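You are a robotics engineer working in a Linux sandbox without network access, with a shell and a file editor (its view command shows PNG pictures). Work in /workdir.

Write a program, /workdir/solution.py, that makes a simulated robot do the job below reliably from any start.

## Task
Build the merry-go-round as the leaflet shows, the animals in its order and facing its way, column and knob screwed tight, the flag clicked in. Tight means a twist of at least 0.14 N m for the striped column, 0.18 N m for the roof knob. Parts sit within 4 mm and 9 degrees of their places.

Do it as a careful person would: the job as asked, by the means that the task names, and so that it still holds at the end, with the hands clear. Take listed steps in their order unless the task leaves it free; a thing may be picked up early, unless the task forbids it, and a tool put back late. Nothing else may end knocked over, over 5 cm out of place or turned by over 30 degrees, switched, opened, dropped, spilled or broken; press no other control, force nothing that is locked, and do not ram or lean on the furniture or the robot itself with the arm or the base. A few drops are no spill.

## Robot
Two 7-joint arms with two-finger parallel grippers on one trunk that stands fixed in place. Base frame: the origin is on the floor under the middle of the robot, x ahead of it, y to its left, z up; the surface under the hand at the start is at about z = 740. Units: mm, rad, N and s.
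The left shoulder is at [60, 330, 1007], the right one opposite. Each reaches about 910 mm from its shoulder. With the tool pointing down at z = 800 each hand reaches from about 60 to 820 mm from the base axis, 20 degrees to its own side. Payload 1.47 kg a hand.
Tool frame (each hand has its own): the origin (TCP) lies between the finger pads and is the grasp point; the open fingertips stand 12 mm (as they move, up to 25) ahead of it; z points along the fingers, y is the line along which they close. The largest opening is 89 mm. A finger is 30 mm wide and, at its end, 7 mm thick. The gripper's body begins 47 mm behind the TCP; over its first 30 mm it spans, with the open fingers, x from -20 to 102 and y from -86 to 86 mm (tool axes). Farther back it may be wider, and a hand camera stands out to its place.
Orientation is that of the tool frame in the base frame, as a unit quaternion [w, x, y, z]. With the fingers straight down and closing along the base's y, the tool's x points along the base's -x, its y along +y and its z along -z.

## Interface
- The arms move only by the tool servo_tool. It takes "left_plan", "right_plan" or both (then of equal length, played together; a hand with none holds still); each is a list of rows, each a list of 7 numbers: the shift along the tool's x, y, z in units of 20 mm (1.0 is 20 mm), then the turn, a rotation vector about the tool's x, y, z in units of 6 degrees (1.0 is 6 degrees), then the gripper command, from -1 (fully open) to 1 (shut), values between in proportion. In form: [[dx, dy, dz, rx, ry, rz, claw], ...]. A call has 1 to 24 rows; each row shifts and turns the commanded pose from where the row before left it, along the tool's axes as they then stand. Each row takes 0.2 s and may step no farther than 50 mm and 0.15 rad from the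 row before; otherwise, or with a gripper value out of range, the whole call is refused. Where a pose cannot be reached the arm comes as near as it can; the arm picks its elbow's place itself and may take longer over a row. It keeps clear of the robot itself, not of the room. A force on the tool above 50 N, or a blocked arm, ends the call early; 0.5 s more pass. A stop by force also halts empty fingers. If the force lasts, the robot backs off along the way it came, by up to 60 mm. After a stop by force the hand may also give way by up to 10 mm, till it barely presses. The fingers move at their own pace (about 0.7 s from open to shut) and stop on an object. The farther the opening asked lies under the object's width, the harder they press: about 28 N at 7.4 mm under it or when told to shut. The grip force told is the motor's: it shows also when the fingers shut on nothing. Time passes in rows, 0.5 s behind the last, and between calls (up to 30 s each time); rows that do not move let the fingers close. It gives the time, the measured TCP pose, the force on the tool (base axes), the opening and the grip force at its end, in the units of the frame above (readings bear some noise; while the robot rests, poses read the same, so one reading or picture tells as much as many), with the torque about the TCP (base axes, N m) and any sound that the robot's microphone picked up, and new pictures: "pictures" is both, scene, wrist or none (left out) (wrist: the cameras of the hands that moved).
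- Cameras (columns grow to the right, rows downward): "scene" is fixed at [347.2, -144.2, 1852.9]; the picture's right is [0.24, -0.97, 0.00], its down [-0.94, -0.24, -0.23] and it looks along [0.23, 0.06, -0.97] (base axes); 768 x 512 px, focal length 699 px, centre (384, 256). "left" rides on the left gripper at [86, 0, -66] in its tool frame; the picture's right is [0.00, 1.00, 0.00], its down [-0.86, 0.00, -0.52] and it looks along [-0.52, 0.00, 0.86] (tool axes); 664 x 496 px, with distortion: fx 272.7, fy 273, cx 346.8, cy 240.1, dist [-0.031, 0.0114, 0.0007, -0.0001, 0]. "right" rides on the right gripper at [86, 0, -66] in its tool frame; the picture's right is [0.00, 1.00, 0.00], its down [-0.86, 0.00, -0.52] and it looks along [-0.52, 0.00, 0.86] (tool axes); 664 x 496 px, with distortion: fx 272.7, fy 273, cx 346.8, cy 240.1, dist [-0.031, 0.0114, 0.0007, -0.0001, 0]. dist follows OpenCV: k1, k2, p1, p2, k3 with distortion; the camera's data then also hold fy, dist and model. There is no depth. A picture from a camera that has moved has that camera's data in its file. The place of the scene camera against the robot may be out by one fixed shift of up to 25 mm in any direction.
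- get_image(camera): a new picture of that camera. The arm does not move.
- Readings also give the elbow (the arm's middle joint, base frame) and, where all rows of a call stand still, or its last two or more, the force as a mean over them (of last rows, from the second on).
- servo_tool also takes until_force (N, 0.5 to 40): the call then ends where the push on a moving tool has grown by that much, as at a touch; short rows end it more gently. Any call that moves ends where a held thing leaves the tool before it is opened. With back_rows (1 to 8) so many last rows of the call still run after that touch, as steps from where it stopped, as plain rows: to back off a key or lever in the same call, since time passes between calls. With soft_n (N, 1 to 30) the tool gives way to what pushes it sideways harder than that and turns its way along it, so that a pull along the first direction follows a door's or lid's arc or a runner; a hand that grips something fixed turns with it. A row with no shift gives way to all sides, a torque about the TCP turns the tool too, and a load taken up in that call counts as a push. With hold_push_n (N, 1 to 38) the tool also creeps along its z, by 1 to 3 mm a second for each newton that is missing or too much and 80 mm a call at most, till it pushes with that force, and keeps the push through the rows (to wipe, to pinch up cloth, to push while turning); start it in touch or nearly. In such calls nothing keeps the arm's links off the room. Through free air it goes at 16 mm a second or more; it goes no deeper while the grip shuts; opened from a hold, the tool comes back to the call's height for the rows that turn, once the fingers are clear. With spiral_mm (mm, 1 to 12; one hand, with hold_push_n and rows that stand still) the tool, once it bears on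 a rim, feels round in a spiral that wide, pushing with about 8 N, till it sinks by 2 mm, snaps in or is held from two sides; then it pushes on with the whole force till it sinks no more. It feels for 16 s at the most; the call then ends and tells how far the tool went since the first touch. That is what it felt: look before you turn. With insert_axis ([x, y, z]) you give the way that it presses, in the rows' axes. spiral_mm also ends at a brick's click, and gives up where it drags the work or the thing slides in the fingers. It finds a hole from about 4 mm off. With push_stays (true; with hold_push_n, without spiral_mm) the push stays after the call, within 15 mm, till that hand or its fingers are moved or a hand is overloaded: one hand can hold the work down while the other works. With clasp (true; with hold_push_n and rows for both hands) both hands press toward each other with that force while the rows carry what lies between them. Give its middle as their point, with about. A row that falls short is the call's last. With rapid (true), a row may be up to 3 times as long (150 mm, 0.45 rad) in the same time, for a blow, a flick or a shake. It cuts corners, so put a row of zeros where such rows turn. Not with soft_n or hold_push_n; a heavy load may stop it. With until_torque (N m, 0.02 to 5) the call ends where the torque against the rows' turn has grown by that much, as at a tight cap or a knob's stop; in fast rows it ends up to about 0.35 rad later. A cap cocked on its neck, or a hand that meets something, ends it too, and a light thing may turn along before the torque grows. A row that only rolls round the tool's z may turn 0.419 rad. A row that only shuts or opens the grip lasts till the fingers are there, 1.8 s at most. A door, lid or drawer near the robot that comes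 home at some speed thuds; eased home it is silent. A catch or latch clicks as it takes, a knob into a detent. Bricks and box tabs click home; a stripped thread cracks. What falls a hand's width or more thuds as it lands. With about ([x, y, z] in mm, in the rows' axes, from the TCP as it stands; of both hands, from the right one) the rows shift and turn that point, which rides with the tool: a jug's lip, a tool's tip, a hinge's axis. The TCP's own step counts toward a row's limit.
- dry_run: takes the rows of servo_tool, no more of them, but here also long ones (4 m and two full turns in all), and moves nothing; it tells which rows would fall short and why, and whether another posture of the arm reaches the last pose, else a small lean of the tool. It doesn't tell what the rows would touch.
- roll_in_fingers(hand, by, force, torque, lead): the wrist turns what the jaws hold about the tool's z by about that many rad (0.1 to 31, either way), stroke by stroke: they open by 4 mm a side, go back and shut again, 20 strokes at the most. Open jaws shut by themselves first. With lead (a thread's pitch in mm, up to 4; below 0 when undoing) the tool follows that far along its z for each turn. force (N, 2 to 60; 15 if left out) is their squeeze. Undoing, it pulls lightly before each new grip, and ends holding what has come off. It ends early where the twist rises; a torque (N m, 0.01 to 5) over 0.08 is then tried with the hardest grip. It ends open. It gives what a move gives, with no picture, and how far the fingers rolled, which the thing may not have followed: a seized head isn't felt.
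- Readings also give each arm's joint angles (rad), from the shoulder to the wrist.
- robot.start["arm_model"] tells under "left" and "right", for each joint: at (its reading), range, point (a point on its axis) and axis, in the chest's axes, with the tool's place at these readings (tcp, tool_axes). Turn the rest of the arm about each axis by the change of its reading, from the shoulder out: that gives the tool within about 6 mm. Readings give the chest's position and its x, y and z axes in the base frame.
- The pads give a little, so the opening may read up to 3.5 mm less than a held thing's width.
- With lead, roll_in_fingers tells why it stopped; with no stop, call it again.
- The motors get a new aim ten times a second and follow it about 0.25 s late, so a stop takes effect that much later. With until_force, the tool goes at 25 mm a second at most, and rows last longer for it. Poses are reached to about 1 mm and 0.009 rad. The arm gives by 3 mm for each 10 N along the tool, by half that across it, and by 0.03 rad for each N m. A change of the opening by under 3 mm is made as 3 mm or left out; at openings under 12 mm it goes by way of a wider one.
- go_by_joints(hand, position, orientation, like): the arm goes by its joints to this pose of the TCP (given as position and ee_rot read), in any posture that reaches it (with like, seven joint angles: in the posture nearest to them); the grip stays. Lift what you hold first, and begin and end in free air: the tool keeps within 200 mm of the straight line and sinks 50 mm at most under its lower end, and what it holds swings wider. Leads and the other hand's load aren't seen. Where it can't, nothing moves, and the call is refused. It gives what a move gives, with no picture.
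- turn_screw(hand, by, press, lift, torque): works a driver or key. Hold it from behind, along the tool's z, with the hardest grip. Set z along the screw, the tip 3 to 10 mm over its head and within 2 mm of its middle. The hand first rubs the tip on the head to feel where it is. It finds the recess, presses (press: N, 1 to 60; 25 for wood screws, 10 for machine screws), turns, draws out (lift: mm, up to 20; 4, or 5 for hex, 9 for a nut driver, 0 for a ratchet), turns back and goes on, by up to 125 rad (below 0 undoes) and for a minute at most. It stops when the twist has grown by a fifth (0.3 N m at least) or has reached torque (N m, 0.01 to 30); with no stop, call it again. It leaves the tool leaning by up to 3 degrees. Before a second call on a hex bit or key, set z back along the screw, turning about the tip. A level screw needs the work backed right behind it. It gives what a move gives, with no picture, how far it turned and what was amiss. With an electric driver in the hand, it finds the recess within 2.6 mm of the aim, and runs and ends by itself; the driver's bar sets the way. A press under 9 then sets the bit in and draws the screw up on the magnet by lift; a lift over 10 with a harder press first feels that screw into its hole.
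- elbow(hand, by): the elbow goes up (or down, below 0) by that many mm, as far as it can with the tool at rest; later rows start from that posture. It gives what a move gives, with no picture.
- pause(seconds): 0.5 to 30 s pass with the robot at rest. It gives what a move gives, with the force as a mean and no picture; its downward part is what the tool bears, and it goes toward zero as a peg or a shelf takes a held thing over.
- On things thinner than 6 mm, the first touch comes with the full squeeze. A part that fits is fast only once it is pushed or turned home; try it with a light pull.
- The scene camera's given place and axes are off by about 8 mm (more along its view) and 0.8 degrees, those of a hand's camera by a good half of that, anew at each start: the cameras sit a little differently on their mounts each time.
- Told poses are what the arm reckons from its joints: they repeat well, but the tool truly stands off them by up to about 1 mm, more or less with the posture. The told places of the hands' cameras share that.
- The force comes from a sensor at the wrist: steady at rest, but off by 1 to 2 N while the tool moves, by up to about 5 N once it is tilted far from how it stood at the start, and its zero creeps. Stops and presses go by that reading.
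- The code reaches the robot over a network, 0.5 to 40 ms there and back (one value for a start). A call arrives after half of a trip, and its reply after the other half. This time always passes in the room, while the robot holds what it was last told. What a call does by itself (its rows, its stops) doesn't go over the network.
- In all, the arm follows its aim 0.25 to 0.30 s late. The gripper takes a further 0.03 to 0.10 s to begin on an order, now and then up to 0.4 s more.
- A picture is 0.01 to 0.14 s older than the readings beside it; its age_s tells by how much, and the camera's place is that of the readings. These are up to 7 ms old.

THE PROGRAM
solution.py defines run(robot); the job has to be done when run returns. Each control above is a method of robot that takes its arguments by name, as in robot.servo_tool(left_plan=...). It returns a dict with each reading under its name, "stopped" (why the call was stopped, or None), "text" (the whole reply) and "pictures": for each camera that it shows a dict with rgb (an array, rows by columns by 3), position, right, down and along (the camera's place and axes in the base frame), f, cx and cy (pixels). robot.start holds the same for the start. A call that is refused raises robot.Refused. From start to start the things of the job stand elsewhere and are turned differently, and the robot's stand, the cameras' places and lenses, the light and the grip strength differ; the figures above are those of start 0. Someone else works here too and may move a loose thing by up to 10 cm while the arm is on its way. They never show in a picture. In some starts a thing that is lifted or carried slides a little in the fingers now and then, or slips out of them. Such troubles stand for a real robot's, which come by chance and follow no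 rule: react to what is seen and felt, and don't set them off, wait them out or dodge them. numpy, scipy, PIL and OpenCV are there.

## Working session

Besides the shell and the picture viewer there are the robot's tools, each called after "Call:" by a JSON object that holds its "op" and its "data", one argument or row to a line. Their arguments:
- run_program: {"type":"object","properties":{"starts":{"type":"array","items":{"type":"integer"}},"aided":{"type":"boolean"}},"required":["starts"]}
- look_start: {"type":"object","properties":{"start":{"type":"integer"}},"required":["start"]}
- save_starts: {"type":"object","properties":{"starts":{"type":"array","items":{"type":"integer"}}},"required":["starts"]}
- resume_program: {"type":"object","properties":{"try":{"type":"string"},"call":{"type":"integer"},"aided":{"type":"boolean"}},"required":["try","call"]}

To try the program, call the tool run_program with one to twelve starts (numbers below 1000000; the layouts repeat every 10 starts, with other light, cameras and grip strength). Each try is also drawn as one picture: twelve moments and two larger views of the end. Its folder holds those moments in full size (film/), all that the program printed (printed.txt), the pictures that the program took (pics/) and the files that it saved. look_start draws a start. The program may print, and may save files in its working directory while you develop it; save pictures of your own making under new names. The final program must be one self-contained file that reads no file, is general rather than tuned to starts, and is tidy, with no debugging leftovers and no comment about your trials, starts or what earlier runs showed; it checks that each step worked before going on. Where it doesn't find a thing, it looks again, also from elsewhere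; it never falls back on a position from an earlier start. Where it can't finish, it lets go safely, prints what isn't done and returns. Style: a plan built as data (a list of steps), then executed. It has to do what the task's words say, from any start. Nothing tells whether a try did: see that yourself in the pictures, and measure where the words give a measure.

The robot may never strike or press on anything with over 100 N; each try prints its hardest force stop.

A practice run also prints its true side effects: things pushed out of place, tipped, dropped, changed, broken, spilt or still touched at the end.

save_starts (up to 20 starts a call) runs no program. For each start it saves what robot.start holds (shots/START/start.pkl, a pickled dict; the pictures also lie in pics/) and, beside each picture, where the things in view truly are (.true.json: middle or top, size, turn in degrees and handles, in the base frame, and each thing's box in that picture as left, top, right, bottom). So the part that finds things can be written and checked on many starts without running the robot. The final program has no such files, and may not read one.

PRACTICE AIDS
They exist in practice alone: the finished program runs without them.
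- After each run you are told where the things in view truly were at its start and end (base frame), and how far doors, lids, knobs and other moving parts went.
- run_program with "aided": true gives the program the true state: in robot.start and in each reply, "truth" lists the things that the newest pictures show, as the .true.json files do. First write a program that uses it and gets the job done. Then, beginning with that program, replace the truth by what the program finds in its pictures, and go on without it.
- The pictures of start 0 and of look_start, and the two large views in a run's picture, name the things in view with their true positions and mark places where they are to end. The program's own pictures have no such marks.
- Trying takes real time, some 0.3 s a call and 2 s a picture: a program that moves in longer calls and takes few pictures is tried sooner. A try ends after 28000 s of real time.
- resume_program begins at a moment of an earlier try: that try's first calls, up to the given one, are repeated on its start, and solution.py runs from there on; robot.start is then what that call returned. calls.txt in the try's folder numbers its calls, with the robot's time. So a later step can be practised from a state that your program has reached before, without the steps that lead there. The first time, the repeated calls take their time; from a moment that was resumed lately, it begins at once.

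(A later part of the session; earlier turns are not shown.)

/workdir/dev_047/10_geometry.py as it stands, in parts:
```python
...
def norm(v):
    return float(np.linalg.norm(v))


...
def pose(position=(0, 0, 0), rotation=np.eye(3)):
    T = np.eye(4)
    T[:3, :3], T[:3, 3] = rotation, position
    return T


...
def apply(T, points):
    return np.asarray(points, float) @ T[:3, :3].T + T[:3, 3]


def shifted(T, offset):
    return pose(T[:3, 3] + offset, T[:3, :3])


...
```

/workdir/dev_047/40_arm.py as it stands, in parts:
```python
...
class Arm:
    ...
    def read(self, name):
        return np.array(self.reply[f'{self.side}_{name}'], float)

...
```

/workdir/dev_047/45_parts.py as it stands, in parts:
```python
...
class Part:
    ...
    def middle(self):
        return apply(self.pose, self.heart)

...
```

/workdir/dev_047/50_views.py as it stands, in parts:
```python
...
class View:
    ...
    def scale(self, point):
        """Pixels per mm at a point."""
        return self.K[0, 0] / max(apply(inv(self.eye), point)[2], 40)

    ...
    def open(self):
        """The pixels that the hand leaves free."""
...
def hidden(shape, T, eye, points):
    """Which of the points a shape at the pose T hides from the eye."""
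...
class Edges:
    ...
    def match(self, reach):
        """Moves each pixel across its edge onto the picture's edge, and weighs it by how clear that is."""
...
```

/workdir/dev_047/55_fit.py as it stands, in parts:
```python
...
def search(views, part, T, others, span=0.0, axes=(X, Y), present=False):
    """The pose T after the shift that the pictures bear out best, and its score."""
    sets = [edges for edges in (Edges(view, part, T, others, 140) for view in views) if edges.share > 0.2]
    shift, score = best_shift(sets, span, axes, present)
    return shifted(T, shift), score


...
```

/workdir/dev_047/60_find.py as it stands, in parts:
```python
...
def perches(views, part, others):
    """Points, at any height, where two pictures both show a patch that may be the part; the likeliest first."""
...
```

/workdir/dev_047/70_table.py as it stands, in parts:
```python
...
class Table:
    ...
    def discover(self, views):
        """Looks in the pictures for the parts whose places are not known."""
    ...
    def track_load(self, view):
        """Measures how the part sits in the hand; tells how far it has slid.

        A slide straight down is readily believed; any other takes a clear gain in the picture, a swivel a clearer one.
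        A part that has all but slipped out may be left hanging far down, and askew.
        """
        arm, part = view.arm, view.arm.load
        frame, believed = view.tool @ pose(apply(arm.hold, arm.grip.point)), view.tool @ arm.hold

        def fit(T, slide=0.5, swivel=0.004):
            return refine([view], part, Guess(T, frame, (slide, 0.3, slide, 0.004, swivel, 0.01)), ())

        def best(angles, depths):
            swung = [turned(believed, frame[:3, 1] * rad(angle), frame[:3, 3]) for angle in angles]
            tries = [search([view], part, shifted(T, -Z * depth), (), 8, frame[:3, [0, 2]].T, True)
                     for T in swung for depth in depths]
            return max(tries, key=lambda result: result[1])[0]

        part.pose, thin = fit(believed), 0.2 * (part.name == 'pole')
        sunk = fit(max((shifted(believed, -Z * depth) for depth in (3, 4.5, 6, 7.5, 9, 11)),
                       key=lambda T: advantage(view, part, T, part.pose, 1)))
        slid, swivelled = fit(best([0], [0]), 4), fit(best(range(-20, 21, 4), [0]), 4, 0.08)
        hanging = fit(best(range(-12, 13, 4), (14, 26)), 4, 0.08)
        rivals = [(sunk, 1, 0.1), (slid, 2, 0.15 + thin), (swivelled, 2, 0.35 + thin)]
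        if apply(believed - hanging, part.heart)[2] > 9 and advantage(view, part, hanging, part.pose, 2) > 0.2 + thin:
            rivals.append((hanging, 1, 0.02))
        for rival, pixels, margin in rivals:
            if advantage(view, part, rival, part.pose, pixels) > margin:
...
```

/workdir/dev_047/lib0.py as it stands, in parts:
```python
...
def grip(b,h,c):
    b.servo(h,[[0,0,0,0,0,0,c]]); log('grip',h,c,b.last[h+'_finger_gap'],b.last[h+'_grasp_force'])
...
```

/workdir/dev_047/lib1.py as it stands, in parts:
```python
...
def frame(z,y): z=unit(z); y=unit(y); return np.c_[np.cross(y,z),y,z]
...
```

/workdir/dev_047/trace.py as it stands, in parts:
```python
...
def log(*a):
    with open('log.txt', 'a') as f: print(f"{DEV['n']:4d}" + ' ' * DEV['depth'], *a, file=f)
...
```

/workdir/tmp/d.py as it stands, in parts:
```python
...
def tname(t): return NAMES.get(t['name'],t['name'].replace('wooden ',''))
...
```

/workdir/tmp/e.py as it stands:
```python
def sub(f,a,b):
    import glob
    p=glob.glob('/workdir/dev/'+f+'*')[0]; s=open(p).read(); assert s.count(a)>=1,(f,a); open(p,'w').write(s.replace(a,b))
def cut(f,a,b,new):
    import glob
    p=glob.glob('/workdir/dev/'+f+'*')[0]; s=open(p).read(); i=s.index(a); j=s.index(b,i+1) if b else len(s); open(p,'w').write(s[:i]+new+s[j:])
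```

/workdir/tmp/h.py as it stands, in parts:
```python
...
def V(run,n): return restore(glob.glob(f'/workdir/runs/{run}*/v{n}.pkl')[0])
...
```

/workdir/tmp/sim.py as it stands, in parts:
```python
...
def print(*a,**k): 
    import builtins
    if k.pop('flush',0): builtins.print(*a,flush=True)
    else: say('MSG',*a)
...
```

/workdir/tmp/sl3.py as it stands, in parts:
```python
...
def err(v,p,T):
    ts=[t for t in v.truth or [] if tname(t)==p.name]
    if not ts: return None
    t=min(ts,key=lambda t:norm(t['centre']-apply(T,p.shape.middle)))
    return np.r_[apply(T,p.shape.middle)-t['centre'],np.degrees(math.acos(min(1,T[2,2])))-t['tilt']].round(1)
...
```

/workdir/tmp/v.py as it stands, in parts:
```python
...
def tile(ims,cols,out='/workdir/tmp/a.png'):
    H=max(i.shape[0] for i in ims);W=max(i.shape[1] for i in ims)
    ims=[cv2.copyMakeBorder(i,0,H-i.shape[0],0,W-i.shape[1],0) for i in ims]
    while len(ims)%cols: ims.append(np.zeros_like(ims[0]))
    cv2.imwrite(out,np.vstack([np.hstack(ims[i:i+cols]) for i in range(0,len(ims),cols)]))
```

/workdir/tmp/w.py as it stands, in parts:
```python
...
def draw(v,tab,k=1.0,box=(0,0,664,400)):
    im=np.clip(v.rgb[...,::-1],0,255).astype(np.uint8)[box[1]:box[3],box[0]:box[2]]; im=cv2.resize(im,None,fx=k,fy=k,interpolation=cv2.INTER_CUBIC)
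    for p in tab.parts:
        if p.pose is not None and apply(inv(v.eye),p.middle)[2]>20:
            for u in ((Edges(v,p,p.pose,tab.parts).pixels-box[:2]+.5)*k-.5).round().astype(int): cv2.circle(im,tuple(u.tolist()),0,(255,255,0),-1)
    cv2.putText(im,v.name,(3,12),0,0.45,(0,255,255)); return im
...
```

```bash
cd /workdir && awk '$1>=440 && $1<=560' runs/047_start143/log.txt | grep -v elbow | cut -c1-250 | head -30; ls runs/047_start143/v4[4-9]*.pkl; cat tmp/w.py tmp/h.py; cat dev/60_find.py
```

```text
 442  track_toy v442 7.00 -> True platform off [-0.3  0.2  0.3] yaw 1 tilt 0/0.1
 442  track_load v442 -> (0.64,0.01) elephant off [0.  0.1 2.1] yaw -1 tilt 3/0.8
 443 ?? practice drop on the platform elephant [-46.8 -18.  104.8]
 446 recover
 446 seek elephant
 446  look_round [539.8 -82.5 740. ] 300
 462  discover [3] -> None ([('elephant', [([549.0, -84.0, 829.0], 26)])], [])
 462  discover [0] -> None ([('elephant', [([549.0, -84.0, 829.0], 26)])], [])
 477  discover [5] -> None ([('elephant', [([549.0, -84.0, 829.0], 26)])], [])
 477  discover [0] -> None ([('elephant', [([549.0, -84.0, 829.0], 26)])], [])
 503  discover [5] -> None ([('elephant', [([549.0, -84.0, 829.0], 26)])], [])
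 503  discover [0] -> None ([('elephant', [([549.0, -84.0, 829.0], 26)])], [])
 526  discover [4] -> None ([('elephant', [([549.0, -84.0, 829.0], 26)])], [])
 526  discover [0] -> None ([('elephant', [([549.0, -84.0, 829.0], 26)])], [])
 548  discover [4] -> None ([('elephant', [([549.0, -84.0, 829.0], 26)])], [])
 548  discover [0] -> None ([('elephant', [([549.0, -84.0, 829.0], 26)])], [])
 548 recover
 548 seek elephant
 548  look_round [539.8 -82.5 740. ] 300
runs/047_start143/v442.pkl
runs/047_start143/v455.pkl
runs/047_start143/v458.pkl
runs/047_start143/v462.pkl
runs/047_start143/v465.pkl
runs/047_start143/v468.pkl
runs/047_start143/v47.pkl
runs/047_start143/v471.pkl
runs/047_start143/v474.pkl
runs/047_start143/v477.pkl
runs/047_start143/v489.pkl
runs/047_start143/v492.pkl
runs/047_start143/v495.pkl
# w.py RUN n1 n2 ... : overlay believed parts (before that picture was used) on saved views
import os; os.environ['UPTO']='89'
exec(open('/workdir/tmp/d.py').read())
def restore(f):
    p=pickle.load(open(f,'rb')); a=FakeArm(p['side']); a.mount=p['mount']; a.gain=p['gain']; v=load(f,{p['side']:a})
    tab=Table([q[0] for q in p['parts']])
    for part,q in zip(tab.parts,p['parts']): part.pose,part.built,part.slot=q[1:]
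    if p['load']:
        a.hold=p['load'][1]; a.grip=Grip(**p['load'][2]); a.load=min([q for q in tab.parts if q.name==p['load'][0] and q.pose is not None],key=lambda q:norm(q.pose[:3,3]-(v.tool@a.hold)[:3,3]))
    return v,tab
def draw(v,tab,k=1.0,box=(0,0,664,400)):
    im=np.clip(v.rgb[...,::-1],0,255).astype(np.uint8)[box[1]:box[3],box[0]:box[2]]; im=cv2.resize(im,None,fx=k,fy=k,interpolation=cv2.INTER_CUBIC)
    for p in tab.parts:
        if p.pose is not None and apply(inv(v.eye),p.middle)[2]>20:
            for u in ((Edges(v,p,p.pose,tab.parts).pixels-box[:2]+.5)*k-.5).round().astype(int): cv2.circle(im,tuple(u.tolist()),0,(255,255,0),-1)
    cv2.putText(im,v.name,(3,12),0,0.45,(0,255,255)); return im
if __name__=='__main__':
    d=glob.glob(f'/workdir/runs/{sys.argv[1]}*')[0]; ims=[]
    for a in sys.argv[2:]:
        n,*o=a.split(':'); v,tab=restore(f'{d}/v{n}.pkl')
        if o: b=tuple(map(int,o[0].split(','))); ims.append(draw(v,tab,min(664/(b[2]-b[0]),400/(b[3]-b[1])),b))
        else: ims.append(draw(v,tab))
    tile(ims,min(2,len(ims)))
exec(open('/workdir/tmp/w.py').read().rsplit("if __name__",1)[0])
def V(run,n): return restore(glob.glob(f'/workdir/runs/{run}*/v{n}.pkl')[0])
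def true(v,name,near=None):
    ts=[tpose(t) for t in v.truth if tname(t)==name]
    return min(ts,key=lambda T:norm(T[:3,3]-near[:3,3])) if near is not None else ts[0]
# ---------------------------------------------------------------------------------------------------- finding

SEEN = 0.5                  # the score from which a part counts as seen where it is expected ...
FOUND = 0.62                # ... and where it is not
PLAIN = 0.82                # the score from which there is no better pose to look for
TABLE_AREA = np.array([(230, -760), (960, 690)])
GAPS = {'roof': 22, 'column': 7, 'flag': 10}        # half of how far apart the patches of one part may lie


def silhouette(view, parts):
    """The pixels that these parts cover."""
    mask = np.zeros_like(view.open)
    for part in parts:
        for triangle in view.project(apply(part.pose, part.shape.triangles)).clip(-3e3, 3e3):
            cv2.fillConvexPoly(mask, triangle.round().astype(np.int32), 1)
    return cv2.dilate(mask, np.ones((5, 5), np.uint8)) > 0


def patches(view, part, neighbours=()):
    """The middle and the length, in pixels, of each patch of the part's colour that lies outside its neighbours."""
    mask = ((view.tint(part.kind.colours[:1]) > 0.5) * view.open * ~silhouette(view, neighbours)).astype(np.uint8)
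    size = 2 * round(view.scale(np.r_[view.eye[:2, 3], TABLE_Z]) * GAPS.get(part.name, 1)) + 1
    mask = cv2.morphologyEx(mask, cv2.MORPH_OPEN, np.ones((3, 3), np.uint8)) if neighbours else mask
    mask = cv2.morphologyEx(mask, cv2.MORPH_CLOSE, cv2.getStructuringElement(cv2.MORPH_ELLIPSE, (size, size)))
    contours = cv2.findContours(mask, cv2.RETR_EXTERNAL, cv2.CHAIN_APPROX_NONE)[0]
    return [(pixel, max(sides)) for pixel, sides, _ in (cv2.minAreaRect(c) for c in contours if len(c) >= 14)]


def spots(view, part, height, others):
    """Where at that height the middle of the part may be, judged by the patches of its colour."""
    found, eye, colour = [], view.eye[:3, 3], part.kind.colours[0]
    others = [other for other in others if other is not part and other.pose is not None]
    alike = tuple(other for other in others if colour in other.kind.colours or other.name == 'holder')
    beside_alike = [] if part.lost_at is None else patches(view, part, alike)
    for pixel, length in dict.fromkeys(patches(view, part) + beside_alike):
        point, behind = view.at_height(pixel, height), view.at_height(pixel, TABLE_Z)
        if point is None or (point[:2] < TABLE_AREA[0]).any() or (point[:2] > TABLE_AREA[1]).any():
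            continue
        if 0.6 * part.extents[1] < length / view.scale(point) < 1.45 * part.extents[2] + 8 and not any(
                norm(other.middle - point) < 22 and other.name != 'holder'
                or hidden(other.shape, other.pose, eye, [behind if colour in other.kind.colours else point])[0]
                for other in others):
            found.append(point)
    return found


def perches(views, part, others):
    """Points, at any height, where two pictures both show a patch that may be the part; the likeliest first."""
    pairs = [(norm(a - b), (a + b) / 2) for height in TABLE_Z + np.arange(5, 170, 4)
             for one, other in itertools.combinations([spots(view, part, height, others) for view in views], 2)
             for a in one for b in other]
    places = []
    for miss, point in sorted(pairs, key=lambda pair: pair[0]):
        if miss < 6 + 0.1 * part.shape.radius and all(norm((point - place)[:2]) > 25 for place in places):
            places.append(point)
    return places


def nearest_views(views, point, count):
    views = [view for view in views if view.shows(point[None])[0]]
    return sorted(views, key=lambda view: norm(view.eye[:3, 3] - point))[:count]


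def settle(views, part, T, others, span, present=False):
    """The best pose on the table near T, and its score."""
    T = search(views, part, T, others, span, present=present)[0]
    racked = part.kind.lift and T[2, 2] > 0.98
    T = refine(views, part, on_table(T, 0.015, 0.02) if racked else on_table(T), others)
    return search(views, part, T, others, present=present)


def evidence(sets, score):
    """The score as weighed by the length of the edges in sight, so that no pose wins by hiding its misfits."""
    return (score - 0.25) * sum(edges.stride * edges.weights.sum() for edges in sets) ** 0.7


def ranked(views, part, others, results):
    """Poses with their scores, those with the most evidence first."""
    return sorted(results, key=lambda result: -evidence([Edges(view, part, result[0], others, 140) for view in views],
                                                        result[1]))


def locate(views, part, T, others, span, present=False):
    """Like settle, whichever way the part is turned."""
    def best(T, yaws, span):
        tries = [search(views[:2], part, part.moved(T, apply(T, part.heart), yaw), (), span, present=present)
                 for yaw in yaws]
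        return [T for T, score in sorted(tries, key=lambda result: -result[1]) if score > 0.5 * SEEN]

    yaws = part.yaws(T)
    rough = best(T, yaws, span)[:3]
    if len(yaws) > 1:
        rough = [(best(T, yaws[1] * np.linspace(-0.4, 0.4, 5), 3) or [T])[0] for T in rough]
    return ranked(views, part, others, [settle(views, part, T, others, 3, present) for T in rough] or [(T, 0.0)])[0]


def polish(views, part, T, others, present=False):
    """The best pose near T, free to lean and to rise; and its score."""
    for angle in (0.2, 0.1, 0.05):
        T = search(views, part, T, (), 6, (Z, X), present)[0]
        for axis in (Z, X, Y):
            tries = [turned(T, axis * angle * sign, apply(T, part.heart)) for sign in (0, 1, -1)]
            T = max((search(views, part, T, (), 3, present=present) for T in tries), key=lambda result: result[1])[0]
    T = refine(views, part, Guess(T, pose(apply(T, part.heart)), (9, 9, 9, 0.2, 0.2, 0.2)), others, (5, 3.5, 2.5, 1.5))
    if part.kind.period == ROUND or part.name == 'pole' and abs(T[2, 2]) < 0.9:
        T = T @ pose(0 * X, rot(Z * heading(T[2, :3])))
    return search(views, part, T, others, present=present)


def make_out(views, part, place, others):
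    """The best pose, leaning any way, with the part's middle near the place; and its score."""
    leans = sorted(map(part.resting, part.ups()), key=lambda T: apply(T, part.heart)[2])
    leans = leans[:3] + [T for T in leans[3:] if apply(T, part.heart)[2] < place[2] + 15]
    rough = [search(views[:2], part, part.moved(shifted(T, place - apply(T, part.heart)), place, yaw), (),
                    6 + 0.1 * part.shape.radius) for T in leans for yaw in part.yaws(T)]
    rough.sort(key=lambda result: -result[1])
    return ranked(views, part, others, [polish(views, part, T, others) for T, _ in rough[:8]])[0]


def propped(part, T, others):
    """Whether the part, at the pose T, either lies on the table or touches something else."""
    cloud = apply(T, part.shape.cloud)
    feet, tree = cloud[cloud[:, 2] < TABLE_Z + 3, :2], cKDTree(cloud)
    return len(feet) > 0 and np.ptp(feet, axis=0).max() > 30 or any(
        tree.query(apply(other.pose, other.shape.cloud), distance_upper_bound=9)[0].min() < 9
        for other in others if other is not part and other.pose is not None)


def on_platform(views, pole, platform, others):
    """Poses, with their scores, at which a pole may lie on the platform; against that, only its edges show."""
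    views = [view for view in nearest_views(views, platform.middle, 3) if view.scale(platform.middle) > 0.7]
    stance = shifted(pole.resting(pole.kind.falls[0]), Z * (platform.middle[2] - TABLE_Z))
    results = [locate(views, pole, pole.moved(stance, platform.middle + (x, y, 0)), others, 13, True)
               for x, y in itertools.product(range(-84, 85, 24), repeat=2) if 25 < math.hypot(x, y) < 95]
    return [(T, score) for T, score in results if sum(Edges(view, pole, T, others).share > 0.5 for view in views) > 1]


def find(views, part, stances, others, count=1, present=False):
    """Poses (the best first) at which the pictures show such a part, anywhere on the table in one of the stances.

    A part that was lost may also lie on something, or lean against it.
    """
    results = []
    for stance in stances:
        places = []
        for view in views:
            for point in spots(view, part, apply(stance, part.heart)[2], others):
                if all(norm(point - place) > 14 for place in places):
                    places.append(point)
        results += [locate(nearest_views(views, place, 3), part, part.moved(stance, place), others,
                           6 + 0.14 * part.shape.radius, present) for place in places]

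    def plain(T, score):
        return score > PLAIN and max(Edges(view, part, T, others).share for view in views) > 0.8

    if part.lost_at is not None and not any(plain(*result) for result in results):
        odd = [make_out(nearest_views(views, place, 3), part, place, others)
               for place in perches(views, part, others)[:3]]
        for other in others:
            odd += on_platform(views, part, other, others) if (part.name, other.name) == ('pole', 'platform') else []
        results += [(T, score - (0.05 if propped(part, T, others) else 0.18)) for T, score in odd]
    chosen, results = [], sorted(results, key=lambda result: -result[1])
    for T, score in results if part.lost_at is None else ranked(views, part, others, results):
        if score > (SEEN if present else FOUND) and all(norm(apply(T, part.heart) - apply(other, part.heart)) > 25
                                                        for other in chosen):
            chosen.append(T)
    return chosen[:count]


def sight(views, part):
    """Where each picture, taken by itself, shows a big part; the poses have the camera's error in them."""
    rest, found = part.resting(Z), []
    for view in views:
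        for point in spots(view, part, apply(rest, part.heart)[2], ()):
            tries = [search([view], part, part.moved(rest, point, yaw), (), 25) for yaw in part.yaws(rest)]
            T = max(tries, key=lambda result: result[1])[0]
            T = refine([view], part, Guess(T, pose(T[:3, 3]), (15, 15, 15, 0.01, 0.01, 0.3)), (), (5, 3.5, 2.5, 1.5))
            if Edges(view, part, T, ()).share > 0.7 and search([view], part, T, ())[1] > SEEN:
                found.append((view, part, T))
    middle = np.median([T[:2, 3] for _, _, T in found] or [(0, 0)], axis=0)
    return [(view, part, T) for view, _, T in found if norm(T[:2, 3] - middle) < 25]


def find_leaflet(views, leaflet):
    """The pose at which the leaflet, standing behind the parts, covers most of the white and least of the rest."""
    sheet = leaflet.shape.cloud[:45 * 32].reshape(45, 32, 3)[::4, ::4].reshape(-1, 3)
    best, steps = np.array([800.0, 0.0, 0.0]), np.array([30.0, 40.0, 0.1])
    for counts in ((5, 10, 5), (3, 3, 3), (3, 3, 3)):
        grid = best + steps * np.array(list(itertools.product(*(range(-k, k + 1) for k in counts))))
        points = np.array([apply(pose((x, y, TABLE_Z), rot(Z * yaw)), sheet) for x, y, yaw in grid])
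        scores = 0
        for view in views:
            white, pixels = cv2.blur(view.tint(('white',)), (9, 9)), view.project(points)
            scores = scores + (view.shows(points) * (sample(white, pixels.clip(-9, 3e3)) - 0.4)).sum(1)
        best, steps = grid[np.argmax(scores)], steps / 3
    return settle(views, leaflet, pose((*best[:2], TABLE_Z), rot(Z * best[2])), (), 24)


def find_holder(views, holder, poles, others):
    """The holder has one more place than there are poles, at either end of their row."""
    feet = np.array([pole.pose[:3, 3] for pole in poles])
    along = np.linalg.svd(feet - feet.mean(0))[2][0]
    tries = [holder.moved(holder.resting(Z), feet.mean(0) + side * along * POLE_PITCH / 2, heading(along))
             for side in (1, -1)]
    near = nearest_views(views, feet.mean(0), 4)
    return max((search(near, holder, T, others, 2) for T in tries), key=lambda result: result[1])
```

```bash
cd /workdir && export OMP_NUM_THREADS=1; python3 tmp/w.py 047_start142 491:220,170,480,400 498:220,170,480,400 502:220,170,480,400 521:220,170,480,400; cat tmp/sl3.py; cat dev/55_fit.py
```

```text
# track_load on all recorded views with truth: old against new
exec(open('/workdir/tmp/h.py').read())
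import collections,re
old={}
exec(compile(open('/workdir/dev_045/70_table.py').read(),'old','exec'),dict(globals()),old)
OLD=old['Table'].track_load
def cases(pats):
    for d in sorted(sum((glob.glob(f'/workdir/runs/{p}') for p in pats),[])):
        if os.path.exists(d+'/log.txt'):
            for n in re.findall(r'track_load v(\d+)',open(d+'/log.txt').read()):
                if os.path.exists(f'{d}/v{n}.pkl'): yield os.path.basename(d),n
def err(v,p,T):
    ts=[t for t in v.truth or [] if tname(t)==p.name]
    if not ts: return None
    t=min(ts,key=lambda t:norm(t['centre']-apply(T,p.shape.middle)))
    return np.r_[apply(T,p.shape.middle)-t['centre'],np.degrees(math.acos(min(1,T[2,2])))-t['tilt']].round(1)
if __name__=='__main__':
    N=collections.Counter(); tt=0
    for run,n in cases(sys.argv[1:]):
        v,tab=V(run,n); a=v.arm; p=a.load
        if p is None or err(v,p,v.tool@a.hold) is None: continue
        h=a.hold.copy(); e0=err(v,p,v.tool@h); OLD(tab,v); e1=err(v,p,p.pose); a.hold=h; t=time.process_time(); tab.track_load(v); tt+=time.process_time()-t; e2=err(v,p,p.pose)
        bad=lambda e:norm(e[:3])>3.5 or abs(e[3])>5
        N['n']+=1; N['before']+=bad(e0); N['old']+=bad(e1); N['new']+=bad(e2)
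        if norm(e1-e2)>1.5 or bad(e2): print(run,n,p.name,a.grip.name,'before',e0,'old',e1,'new',e2,'WORSE'*bool(norm(e2)>norm(e1)+1.5),flush=True)
    print(N,tt/N['n'])
# ---------------------------------------------------------------------------------------------------- fitting

def motion(x):
    return pose(x[:3], rot(x[3:]))


@dataclass
class Guess:
    """A pose, and how far it may be off: in shift along and turn about the axes of a frame."""
    pose: np.ndarray
    frame: np.ndarray
    spread: tuple
    x: np.ndarray = field(default_factory=lambda: np.zeros(6))

    @property
    def best(self):
        return self.frame @ motion(self.x) @ inv(self.frame) @ self.pose

    def slopes(self, points, gradients):
        """How residuals change with x, given their gradients at the points."""
        R = self.frame[:3, :3]
        return np.c_[gradients @ R, np.cross(points - apply(self.frame, self.x[:3]), gradients) @ R]


def on_table(T, tilt=0.002, turn=0.3):
    return Guess(T, pose(T[:3, 3]), (15, 15, 0.4, tilt, tilt, turn))


def residuals(edges, T, softness):
    """How far the part's edges at the pose T lie from their matches, with weights that play down the outliers."""
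    points = apply(T, edges.own)
    off = ((edges.view.project(points) - edges.pixels) * edges.normals).sum(1)
    weights = np.sqrt(edges.weights / (1 + (off / softness) ** 2))
    return points, weights * off, weights[:, None] * np.einsum('ni,nij->nj', edges.normals, edges.view.slopes(points))


def refine(views, part, guess, others, reaches=(3.5, 2.5, 1.5)):
    """The pose near the guess at which the part's edges lie best on those of the pictures."""
    prior = np.diag(1 / np.square(guess.spread))
    for reach in reaches:
        matches = [edges.match(reach) for edges in (Edges(view, part, guess.best, others) for view in views) if edges]
        for softness in (reach, reach / 2, reach / 3):
            normal, pull = prior.copy(), prior @ guess.x
            for edges in matches:
                points, off, gradients = residuals(edges, guess.best, softness)
                J = guess.slopes(points, gradients)
                normal, pull = normal + J.T @ J, pull + J.T @ off
            guess.x = guess.x - np.linalg.solve(normal, pull)
    return guess.best


def best_shift(sets, span, axes=(X, Y), present=False):
    """The shift along two axes, by the span at most, that these sets of edges bear out best; and how well (0 to 1)."""
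    if not sets:
        return 0 * X, 0.0
    count = min(round(span * max(edges.view.scale(edges.points.mean(0)) for edges in sets) / 1.5), 16)
    shifts = np.array(list(itertools.product(np.linspace(-span, span, 2 * count + 1) * (count > 0), repeat=2))) @ axes
    scores = sum(edges.agreement(shifts, present) for edges in sets) / sum(edges.weights.sum() for edges in sets)
    return shifts[scores.argmax()], float(scores.max())


def search(views, part, T, others, span=0.0, axes=(X, Y), present=False):
    """The pose T after the shift that the pictures bear out best, and its score."""
    sets = [edges for edges in (Edges(view, part, T, others, 140) for view in views) if edges.share > 0.2]
    shift, score = best_shift(sets, span, axes, present)
    return shifted(T, shift), score


def advantage(view, part, T, rival, pixels):
    """How much better the picture bears out the pose T than its rival, on the edges that lie so many pixels apart."""
    scores = []
    for own, other in ((T, rival), (rival, T)):
        edges = Edges(view, part, own, (), 900)
        differ = np.abs(((view.project(apply(other, edges.own)) - edges.pixels) * edges.normals).sum(1)) > pixels
        scores.append(edges.fits(np.zeros((1, 3)), True)[differ].sum() / (differ.sum() + 4))
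    return scores[0] - scores[1]


def calibrate(arm, sightings):
    """Finds how the camera sits from sightings (view, part, the pose that it seems to have there) of parts at rest."""
    views, parts = (list(dict.fromkeys(sighting[k] for sighting in sightings)) for k in (0, 1))
    matches = [Edges(view, part, T, ()).match(2) for view, part, T in sightings]
    mount = Guess(np.eye(4), np.eye(4), (8, 8, 8, 0.01, 0.01, 0.01))
    guesses = {part: on_table(pose([*T[:2, 3], TABLE_Z], rot(Z * heading(T[:, 0])))) for _, part, T in sightings}
    guesses.update({view: Guess(np.eye(4), view.tool, (0.3, 0.3, 0.3, 0.001, 0.001, 0.001)) for view in views})
    unknowns = [mount, *guesses.values()]
    columns = {key: np.arange(6) + 6 * (k + 1) for k, key in enumerate(guesses)}
    prior = np.diag(np.concatenate([1 / np.square(guess.spread) for guess in unknowns]))
    for softness in (100, 20, 5, 2, 1, 0.7, 0.5):
        normal, pull = prior.copy(), prior @ np.concatenate([guess.x for guess in unknowns])
        for edges in matches:
            place, jitter = guesses[edges.part], guesses[edges.view]
            points, off, gradients = residuals(edges, jitter.best @ place.best, softness)
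            J = np.c_[-Guess(np.eye(4), edges.view.eye, ()).slopes(points, gradients),
                      place.slopes(points, gradients), jitter.slopes(points, gradients)]
            index = np.r_[np.arange(6), columns[edges.part], columns[edges.view]]
            normal[np.ix_(index, index)] += J.T @ J
            pull[index] += J.T @ off
        for guess, step in zip(unknowns, np.linalg.solve(normal, pull).reshape(-1, 6)):
            guess.x = guess.x - step
        arm.mount = mount.best
    for part in parts:
        part.pose = guesses[part].best
```

View /workdir/tmp/a.png

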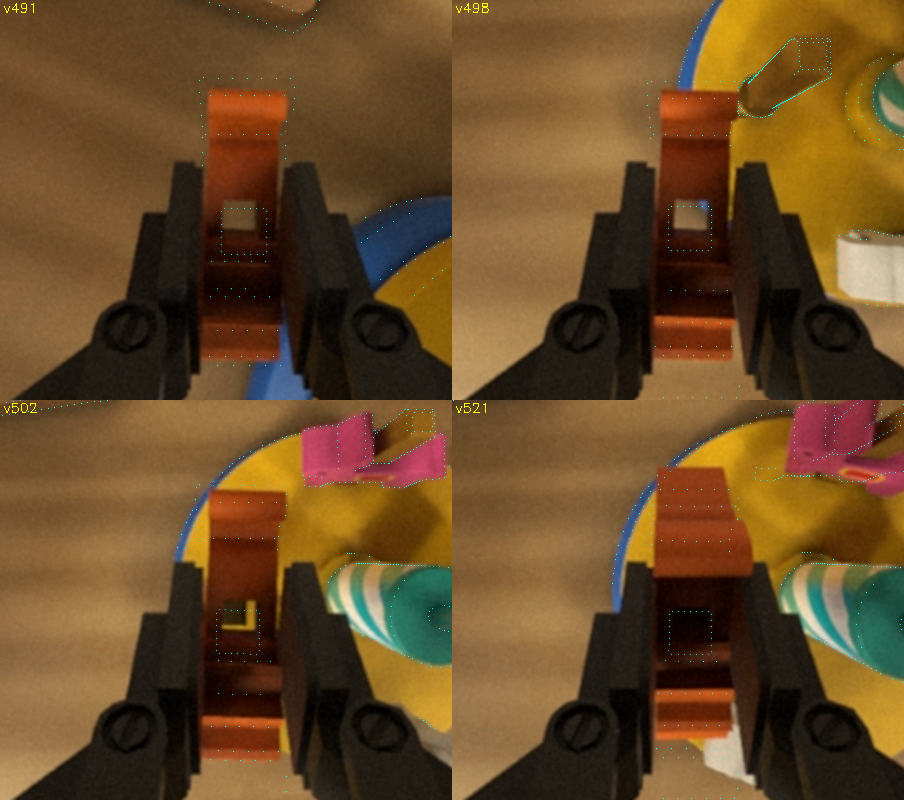

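```bash
cd /workdir && python3 - <<'E'
import glob,re,collections
C=collections.defaultdict(list)
for f in sorted(glob.glob('runs/04[2-7]_*/log.txt')):
    cur=None
    for l in open(f):
        m=re.match(r'\s*(\d+) enter \w site\(\w[\w ]*,\w+\) (.*)',l)
        if m: cur=[m[2].strip(),0,f[5:17],m[1]]; continue
        if cur:
            if re.match(r'\s*\d+  sink',l): cur[1]+=1
            elif re.match(r'\s*\d+ lower',l): C[cur[0]].append((cur[1],'ok',*cur[2:])); cur=None
            elif '!!' in l or 'practice' in l: C[cur[0]].append((cur[1],l[5:50].strip(),*cur[2:])); cur=None
for k,v in C.items(): print(k,collections.Counter(x[0] for x in v if x[1]=='ok'),[x for x in v if (x[1]!='ok' and 'practice' not in x[1]) or x[0]>3])
E
python3 - <<'E'
import sys; sys.path.insert(0,'/workdir/tmp')
from e import *
sub('70',"""        frame, believed = view.tool @ pose(apply(arm.hold, arm.grip.point)), view.tool @ arm.hold
""","""        frame, believed = view.tool @ pose(apply(arm.hold, arm.grip.point)), view.tool @ arm.hold
        down = frame[:3, 1] * frame[2, 1] - Z       # between the pads
""")
sub('70',"shifted(T, -Z * depth), (), 8","shifted(T, down * depth), (), 8")
sub('70',"shifted(believed, -Z * depth) for","shifted(believed, down * depth) for")
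E
cat > tmp/sl5.py <<'E'
exec(open('/workdir/tmp/sl3.py').read().split("if __name__")[0])
for run,ns in [('047_start142',(491,498,502,521))]:
    h=None
    for n in ns:
        v,tab=V(run,n); a=v.arm; p=a.load; h0=a.hold.copy()
        tab.track_load(v); e=err(v,p,p.pose)
        if h is not None: a.hold=h; tab.track_load(v)
        h=a.hold; print(n,e,err(v,p,p.pose))
E
OMP_NUM_THREADS=1 python3 tmp/sl5.py
```

```text
bearing ring Counter({1: 50}) []
platform Counter({1: 50}) []
column Counter({1: 49, 10: 1}) [(10, 'ok', '044_start118', '197')]
pole Counter({1: 195, 2: 5, 3: 3}) []
pony Counter({1: 47, 2: 1, 3: 1}) []
elephant Counter({1: 46, 2: 2, 4: 1}) [(4, 'ok', '047_start144', '668')]
rabbit Counter({1: 47, 3: 1}) []
lion Counter({1: 41, 2: 2}) [(7, '!! Trouble the right hand was stopped on its', '047_start142', '502')]
roof Counter({1: 42}) []
crown ring Counter({1: 41}) []
knob Counter({1: 40}) [(19, '!! Trouble the knob does not go in', '042_start93/', '758'), (19, '!! Trouble the knob does not go in', '042_start93/', '919'), (5, '!! time cap', '042_start93/', '1080')]
flag Counter({1: 38, 2: 1, 6: 1}) [(6, 'ok', '043_start105', '1001')]
491 [ 0.5  0.4 -0.2 -0.5] [ 0.5  0.4 -0.2 -0.5]
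498 [-0.7  1.1 18.6 -0.9] [ 0.2 -0.6 -0.   0.3]
502 [-1.9  1.9 16.4 -0.4] [-0.4  0.2  0.  -0.3]
521 [ -7.5   1.5   7.2 -38.2] [  0.1  -0.1  -8.9 -38. ]
```

```bash
cd /workdir && python3 - <<'E'
import sys; sys.path.insert(0,'/workdir/tmp')
from e import *
sub('60',"""        if 0.6 * part.extents[1] < length / view.scale(point) < 1.45 * part.extents[2] + 8 and not any(
                norm(other.middle - point) < 22 and other.name != 'holder'
                or hidden(other.shape, other.pose, eye, [behind if colour in other.kind.colours else point])[0]
                for other in others):
            found.append(point)
""","""        if not 0.6 * part.extents[1] < length / view.scale(point) < 1.45 * part.extents[2] + 8:
            continue
        in_line = [other for other in others if hidden(other.shape, other.pose, eye, [behind])[0]]
        if not (in_line and colour in max(in_line, key=lambda other: other.middle[2]).kind.colours
                or any(hidden(other.shape, other.pose, eye, [point])[0] for other in in_line)
                or any(norm(other.middle - point) < 22 and other.name != 'holder' for other in others)):
            found.append(point)
""")
E
cat > tmp/f9.py <<'E'
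exec(open('/workdir/tmp/h.py').read())
run,name=sys.argv[1:3]
vs=[V(run,n) for n in sys.argv[3:]]; tab=vs[-1][1]; views=[v for v,_ in vs]; p=[q for q in tab.missing if q.name==name][0]; p.lost_at=np.array([540,-80,740.])
print([(t['centre'],t['tilt']) for t in views[-1].truth if tname(t)==name])
print(perches(views,p,tab.parts)); t=time.time(); tab.discover(views); print(p.pose is not None and (p.middle,np.degrees(math.acos(p.pose[2,2])),search(views,p,p.pose,tab.parts)[1]),time.time()-t)
tile([draw(v,tab) for v in views],2)
E
OMP_NUM_THREADS=1 python3 tmp/f9.py 047_start143 elephant 455 458 462
```

```text
[([549.0, -84.0, 829.0], 26)]
[array([548.52361657, -86.55602291, 841.        ])]
(array([549.39157238, -85.17728709, 829.02023211]), np.float64(26.516439699401356), 0.7941773381472148) 19.079845190048218
```

View /workdir/tmp/a.png

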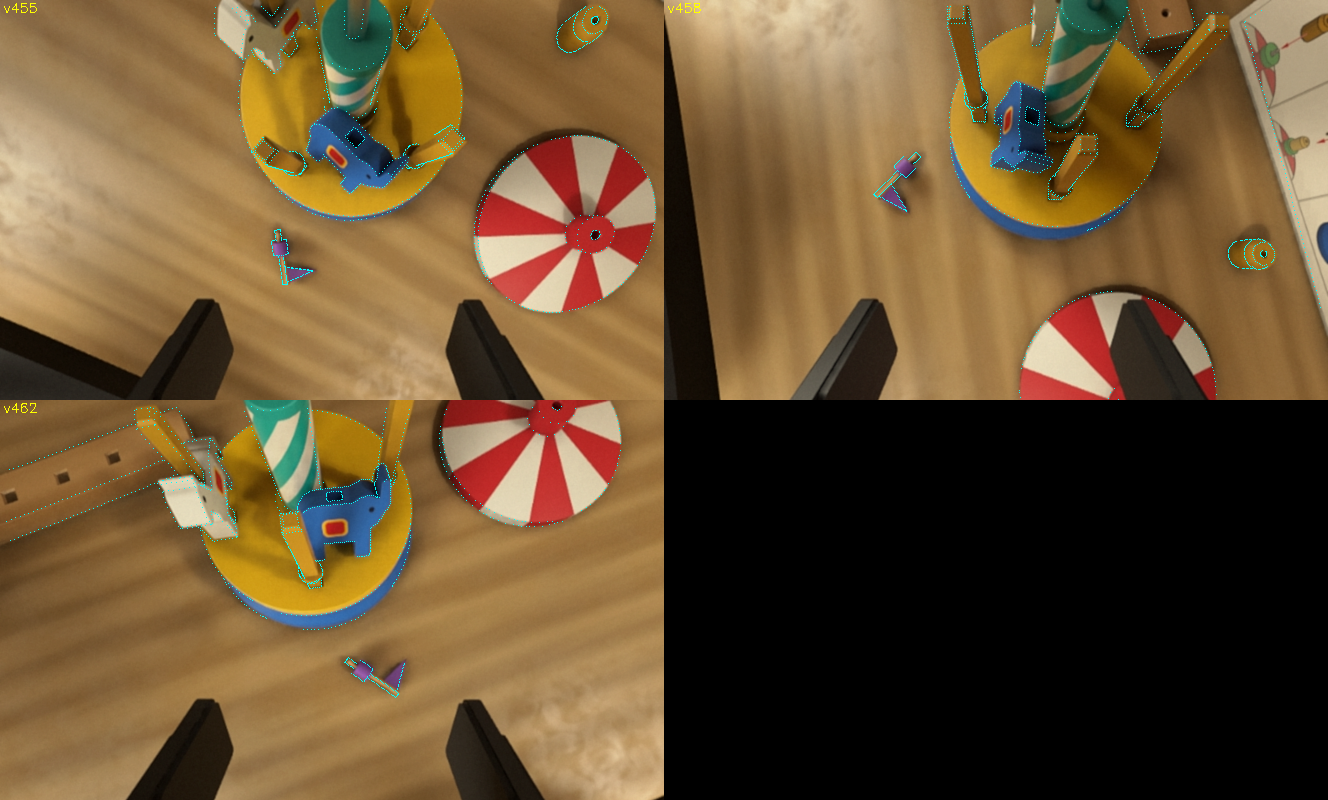

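```bash
cd /workdir; awk '$1>=540' runs/047_start140/log.txt | grep -vE 'elbow|relay|dry|look_round|line_up|lookout|servo|lower' | cut -c1-200 | head -130
```

```text
 541  track_toy v541 7.00 -> True platform off [0.1 0.2 0.1] yaw -0 tilt 0/0.1
 541  track_load v541 -> (0.36,0.00) lion off [ 0.2 -0.3  0.6] yaw -0 tilt 1/0.5
 542 ?? practice drop on the platform lion [-11.5  43.9  92.4]
 545 recover
 545 seek lion
 556  discover [3] -> None ([], [('lion off [-0.4 -0.1  1.4] yaw -0 tilt 72/72.4', array([542.,  -5., 816.]))])
 573  discover [3] -> None ([], [('lion off [ 0.8 -0.2 -0.3] yaw -0 tilt 72/72.2', array([543.,  -5., 815.]))])
 573  track_toy v564 7.00 -> True platform off [0.1 0.2 0.1] yaw -0 tilt 0/0.1
 573 arrange [67] lion -> inf None None None spin 0 
 573 make_handy lion inf
 573  haul lion
 573  dig_out lion
 573   spin 1.20
 580    track_toy v580 -> True platform off [ 0.6 -0.   0.1] yaw 0 tilt 0/0.1
 580    track_upright v580 pole -> 0.71 pole off [ 0.1  0.7 -0.5] yaw 0 tilt 0/0.8
 582    track_toy v582 -> True platform off [ 0.3 -0.4  0.1] yaw 0 tilt 0/0.1
 582    track_upright v582 pole -> 0.67 pole off [ 0.4  0.2 -0.5] yaw 0 tilt 0/0.3
 589    track_toy v589 -> True platform off [0.4 0.2 0.1] yaw -1 tilt 0/0.1
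 589 arrange [67] lion -> inf None None None spin 0 
 589 make_handy lion inf
 589  haul lion
 589  dig_out lion
 589   take_off_beside lion
 589    pick L pole (10, 180, 25, 0, 0)
 599     track_toy v599 -> True platform off [-1.   0.3  0.1] yaw -0 tilt 0/0.1
 599     track_upright v599 pole -> 0.79 pole off [-0.7 -0.2 -0.5] yaw -0 tilt 0/0.0
 601     track_toy v601 -> True platform off [-1.1  0.3  0.1] yaw -0 tilt 0/0.1
 601     track_upright v601 pole -> 0.67 pole off [-0.7 -0.  -0.5] yaw -1 tilt 0/0.1
 605    set_down L site(None,None)
 606      track_load v606 -> (0.40,0.00) pole off [-1.   0.8 -0.5] yaw -0 tilt 0/0.2
 613      track_load v613 -> (0.35,0.00) pole off [-0.7  0.7 -0.5] yaw -0 tilt 1/0.6
 618      sink L site(None,None) 0.50 -> True h -0.1 F [0.5 0.5 2.8]
 620   haul lion
 620   take_off_beside lion
 620     pick R rabbit (20, 180, 50, 0, 0)
 631      track_toy v631 -> True platform off [0.1 0.2 0.1] yaw -1 tilt 0/0.1
 631      track_upright v631 rabbit -> 0.85 rabbit off [ 0.2  0.2 -1.1] yaw -1 tilt 1/0.1
 633      track_toy v633 -> True platform off [ 0.4 -0.2  0.1] yaw -0 tilt 0/0.1
 633      track_upright v633 rabbit -> 0.71 rabbit off [ 0.3  0.  -1.1] yaw -0 tilt 1/0.1
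 637     set_down R site(None,None)
 638       track_load v638 -> (1.56,0.00) rabbit off [ 0.9 -0.6  0.8] yaw -0 tilt 1/0.4
 645       track_load v645 -> (0.40,0.00) rabbit off [0.7 0.3 0.3] yaw 0 tilt 1/0.2
 647       sink R site(None,None) 0.50 -> True h 1.9 F [1.  0.2 4.3]
 650   haul lion
 650   take_off_beside lion
 650    pick L pole (10, 0, -12, 0, 0)
 662     track_toy v662 -> True platform off [-1.3  0.9  0.1] yaw -0 tilt 0/0.1
 662     track_upright v662 pole -> 0.75 pole off [-0.9 -0.1 -0.5] yaw -1 tilt 0/0.7
 664     track_toy v664 -> True platform off [-1.1  0.3  0.1] yaw -1 tilt 0/0.1
 664     track_upright v664 pole -> 0.76 pole off [-0.8 -0.7 -0.4] yaw -1 tilt 0/0.7
 668    set_down L site(None,None)
 669      track_load v669 -> (0.83,0.01) pole off [-0.8 -0.7  0.2] yaw -0 tilt 0/0.7
 673      track_load v673 -> (0.31,0.00) pole off [-0.1 -0.7 -0.2] yaw 0 tilt 0/0.2
 676      sink L site(None,None) 0.50 -> True h -0.3 F [0.2 0.4 2.3]
 679   haul lion
 679   take_off_beside lion
 679     pick R elephant (20, 0, 36, 0, 0)
 687      track_toy v687 -> True platform off [ 0.8 -0.3  0.1] yaw 1 tilt 0/0.1
 687      track_upright v687 elephant -> 0.79 elephant off [2.3 0.7 0.3] yaw 1 tilt 1/0.1
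 689      track_toy v689 -> True platform off [ 0.6 -0.1  0.1] yaw 0 tilt 0/0.1
 689      track_upright v689 elephant -> 0.69 elephant off [2.1 0.8 0.3] yaw 0 tilt 1/0.1
 693     set_down R site(None,None)
 694       track_load v694 -> (0.65,0.00) elephant off [1.4 0.6 0.3] yaw 0 tilt 1/0.3
 699       track_load v699 -> (0.77,0.00) elephant off [ 1.1 -0.3 -1.3] yaw 0 tilt 1/0.3
 701       sink R site(None,None) 0.50 -> True h -0.2 F [ 1.5 -0.5  1.9]
 704   haul lion
 704   take_off_beside lion
 704   !! Trouble the lion lay hemmed in on the platform
 704 recover
 704 arrange [96] pole -> 1.0 L (10, 0, -12, 0, 0) site(platform,0) spin 0 
 704 pick L pole (10, 0, -12, 0, 0)
 715  relocate v715 pole -> True pole off [-0.7  0.2 -0.1] yaw 1 tilt 0/0.4
 717  relocate v717 pole -> True pole off [-0.4 -0.6  0.1] yaw 1 tilt 0/0.3
 722  track_load v722 -> (0.22,0.00) pole off [ 0.2 -0.9 -0.5] yaw -0 tilt 0/0.2
 726  track_load v726 -> (0.53,0.00) pole off [-0.4  0.2  0.9] yaw 1 tilt 0/0.1
 726  track_toy v726 -> True platform off [-1.   0.2  0.1] yaw 0 tilt 0/0.1
 726  track_upright v726 platform -> 0.90 platform off [-1.   0.2  0.1] yaw 0 tilt 0/0.1
 730  track_toy v730 7.00 -> True platform off [-1.   0.2  0.1] yaw 0 tilt 0/0.1
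 730  track_load v730 -> (0.29,0.00) pole off [-0.1  0.1  0.8] yaw -0 tilt 0/0.2
 730 enter L site(platform,0) pole
 734  sink L site(platform,0) 5.50 -> True h 3.3 F [0.  0.2 1.7]
 735  sink L site(platform,0) 0.50 -> True h 0.9 F [-0.1  0.5  4.5]
 738 confirm L pole
 739  track_toy v739 -> True platform off [-0.4  0.4  0.1] yaw 0 tilt 0/0.1
 739  track_upright v739 pole -> 0.76 pole off [-0.6 -0.1 -0.4] yaw -0 tilt 0/0.7
 739 arrange [48] pole -> 1.9 R (10, 90, -25, 0, 0) site(platform,1) spin 0 
 739 pick R pole (10, 90, -25, 0, 0)
 749  relocate v749 pole -> True pole off [1.6 0.2 0. ] yaw 1 tilt 0/0.1
 751  relocate v751 pole -> True pole off [ 2.4  0.8 -0. ] yaw 1 tilt 0/0.0
 756  ?? SLID pole [ 2.1 -0.9 -1.2] down is [ 0.4 -0.   0.9] tilt 0
 756  track_load v756 -> (0.21,0.00) pole off [ 2.3  1.  -0.1] yaw -0 tilt 0/0.1
 761  track_load v761 -> (0.26,0.00) pole off [ 1.5 -0.1  0.2] yaw 0 tilt 1/0.5
 761  track_toy v761 -> True platform off [0.9 0.  0.1] yaw 0 tilt 0/0.1
 761  track_upright v761 platform -> 0.82 platform off [0.9 0.  0.1] yaw 0 tilt 0/0.1
 765  track_toy v765 7.00 -> True platform off [0.9 0.  0.1] yaw 0 tilt 0/0.1
 765  track_load v765 -> (0.46,0.00) pole off [ 1.5 -0.3  0. ] yaw 0 tilt 0/0.5
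 765 enter R site(platform,1) pole
 775  sink R site(platform,1) 5.50 -> True h 3.1 F [ 0.7 -0.4  1.3]
 776  sink R site(platform,1) 0.50 -> True h 0.1 F [ 0.8 -0.8  3.1]
 778 confirm R pole
 779  track_toy v779 -> True platform off [ 0.4 -0.   0.1] yaw -0 tilt 0/0.1
 779  track_upright v779 pole -> 0.79 pole off [ 0.9 -0.4 -0.5] yaw -0 tilt 0/0.1
 779 arrange [72] elephant -> 3.3 R (20, 0, 36, 0, 0) site(pole,3) spin 0 
 779 pick R elephant (20, 0, 36, 0, 0)
 785  relocate v785 elephant -> True elephant off [ 0.4 -0.2  0.4] yaw 0 tilt 0/0.0
 787  relocate v787 elephant -> True elephant off [ 0.2 -0.2  0.1] yaw 0 tilt 0/0.0
 792  track_load v792 -> (0.39,0.01) elephant off [ 0.9 -0.3 -0.8] yaw -1 tilt 0/0.1
 796  ?? SLID elephant [-8.9 -1.2 13.8] down is [-0.6 -0.   0.8] tilt 3
 796  track_load v796 -> (14.97,0.06) elephant off [0.5 0.  0.3] yaw 0 tilt 3/3.5
 796  track_toy v796 -> True platform off [ 0.6 -0.3  0.1] yaw -0 tilt 0/0.1
 796  track_upright v796 pole -> 0.61 pole off [ 1.3  0.3 -0.7] yaw -0 tilt 0/0.0
 800  track_toy v800 7.00 -> True platform off [ 0.6 -0.3  0.1] yaw -0 tilt 0/0.1
 800  track_load v800 -> (3.13,0.01) elephant off [ 0.3  0.1 -2.2] yaw -0 tilt 0/0.4
 800 enter R site(pole,3) elephant
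 804  sink R site(pole,3) 63 -> True h 61.1 F [ 0.6 -0.1  1.2]
 806  sink R site(pole,3) 0.50 -> True h -1.9 F [ 0.6 -0.4  1.2]
 808 confirm R elephant
 809  track_toy v809 -> True platform off [ 0.7 -0.4  0.1] yaw -0 tilt 0/0.1
 809  track_upright v809 elephant -> 0.80 elephant off [1.6 0.  0.3] yaw -0 tilt 1/0.1
 809 arrange [72] rabbit -> 3.6 L (20, 180, 36, 0, 0) site(pole,0) spin 0 
 809 pick L rabbit (20, 180, 36, 0, 0)
 821  relocate v821 rabbit -> True rabbit off [-0.   0.2 -0.9] yaw 0 tilt 0/0.0
 823  relocate v823 rabbit -> True rabbit off [ 0.7 -0.  -0.4] yaw 1 tilt 0/0.0
 828  track_load v828 -> (1.81,0.00) rabbit off [0.  0.3 2. ] yaw 1 tilt 0/0.3
 832  track_load v832 -> (0.07,0.01) rabbit off [-0.1 -0.4  0.8] yaw -0 tilt 0/0.6
 832  track_toy v832 -> True platform off [-1.   0.1  0.1] yaw -0 tilt 0/0.1
 832  track_upright v832 pole -> 0.75 pole off [-0.5  0.5 -0.5] yaw -0 tilt 0/0.3
 836  track_toy v836 7.00 -> True platform off [-1.   0.1  0.1] yaw -0 tilt 0/0.1
 836  track_load v836 -> (0.11,0.01) rabbit off [ 0.4 -0.2  1.3] yaw -0 tilt 0/0.5
 836 enter L site(pole,0) rabbit
```

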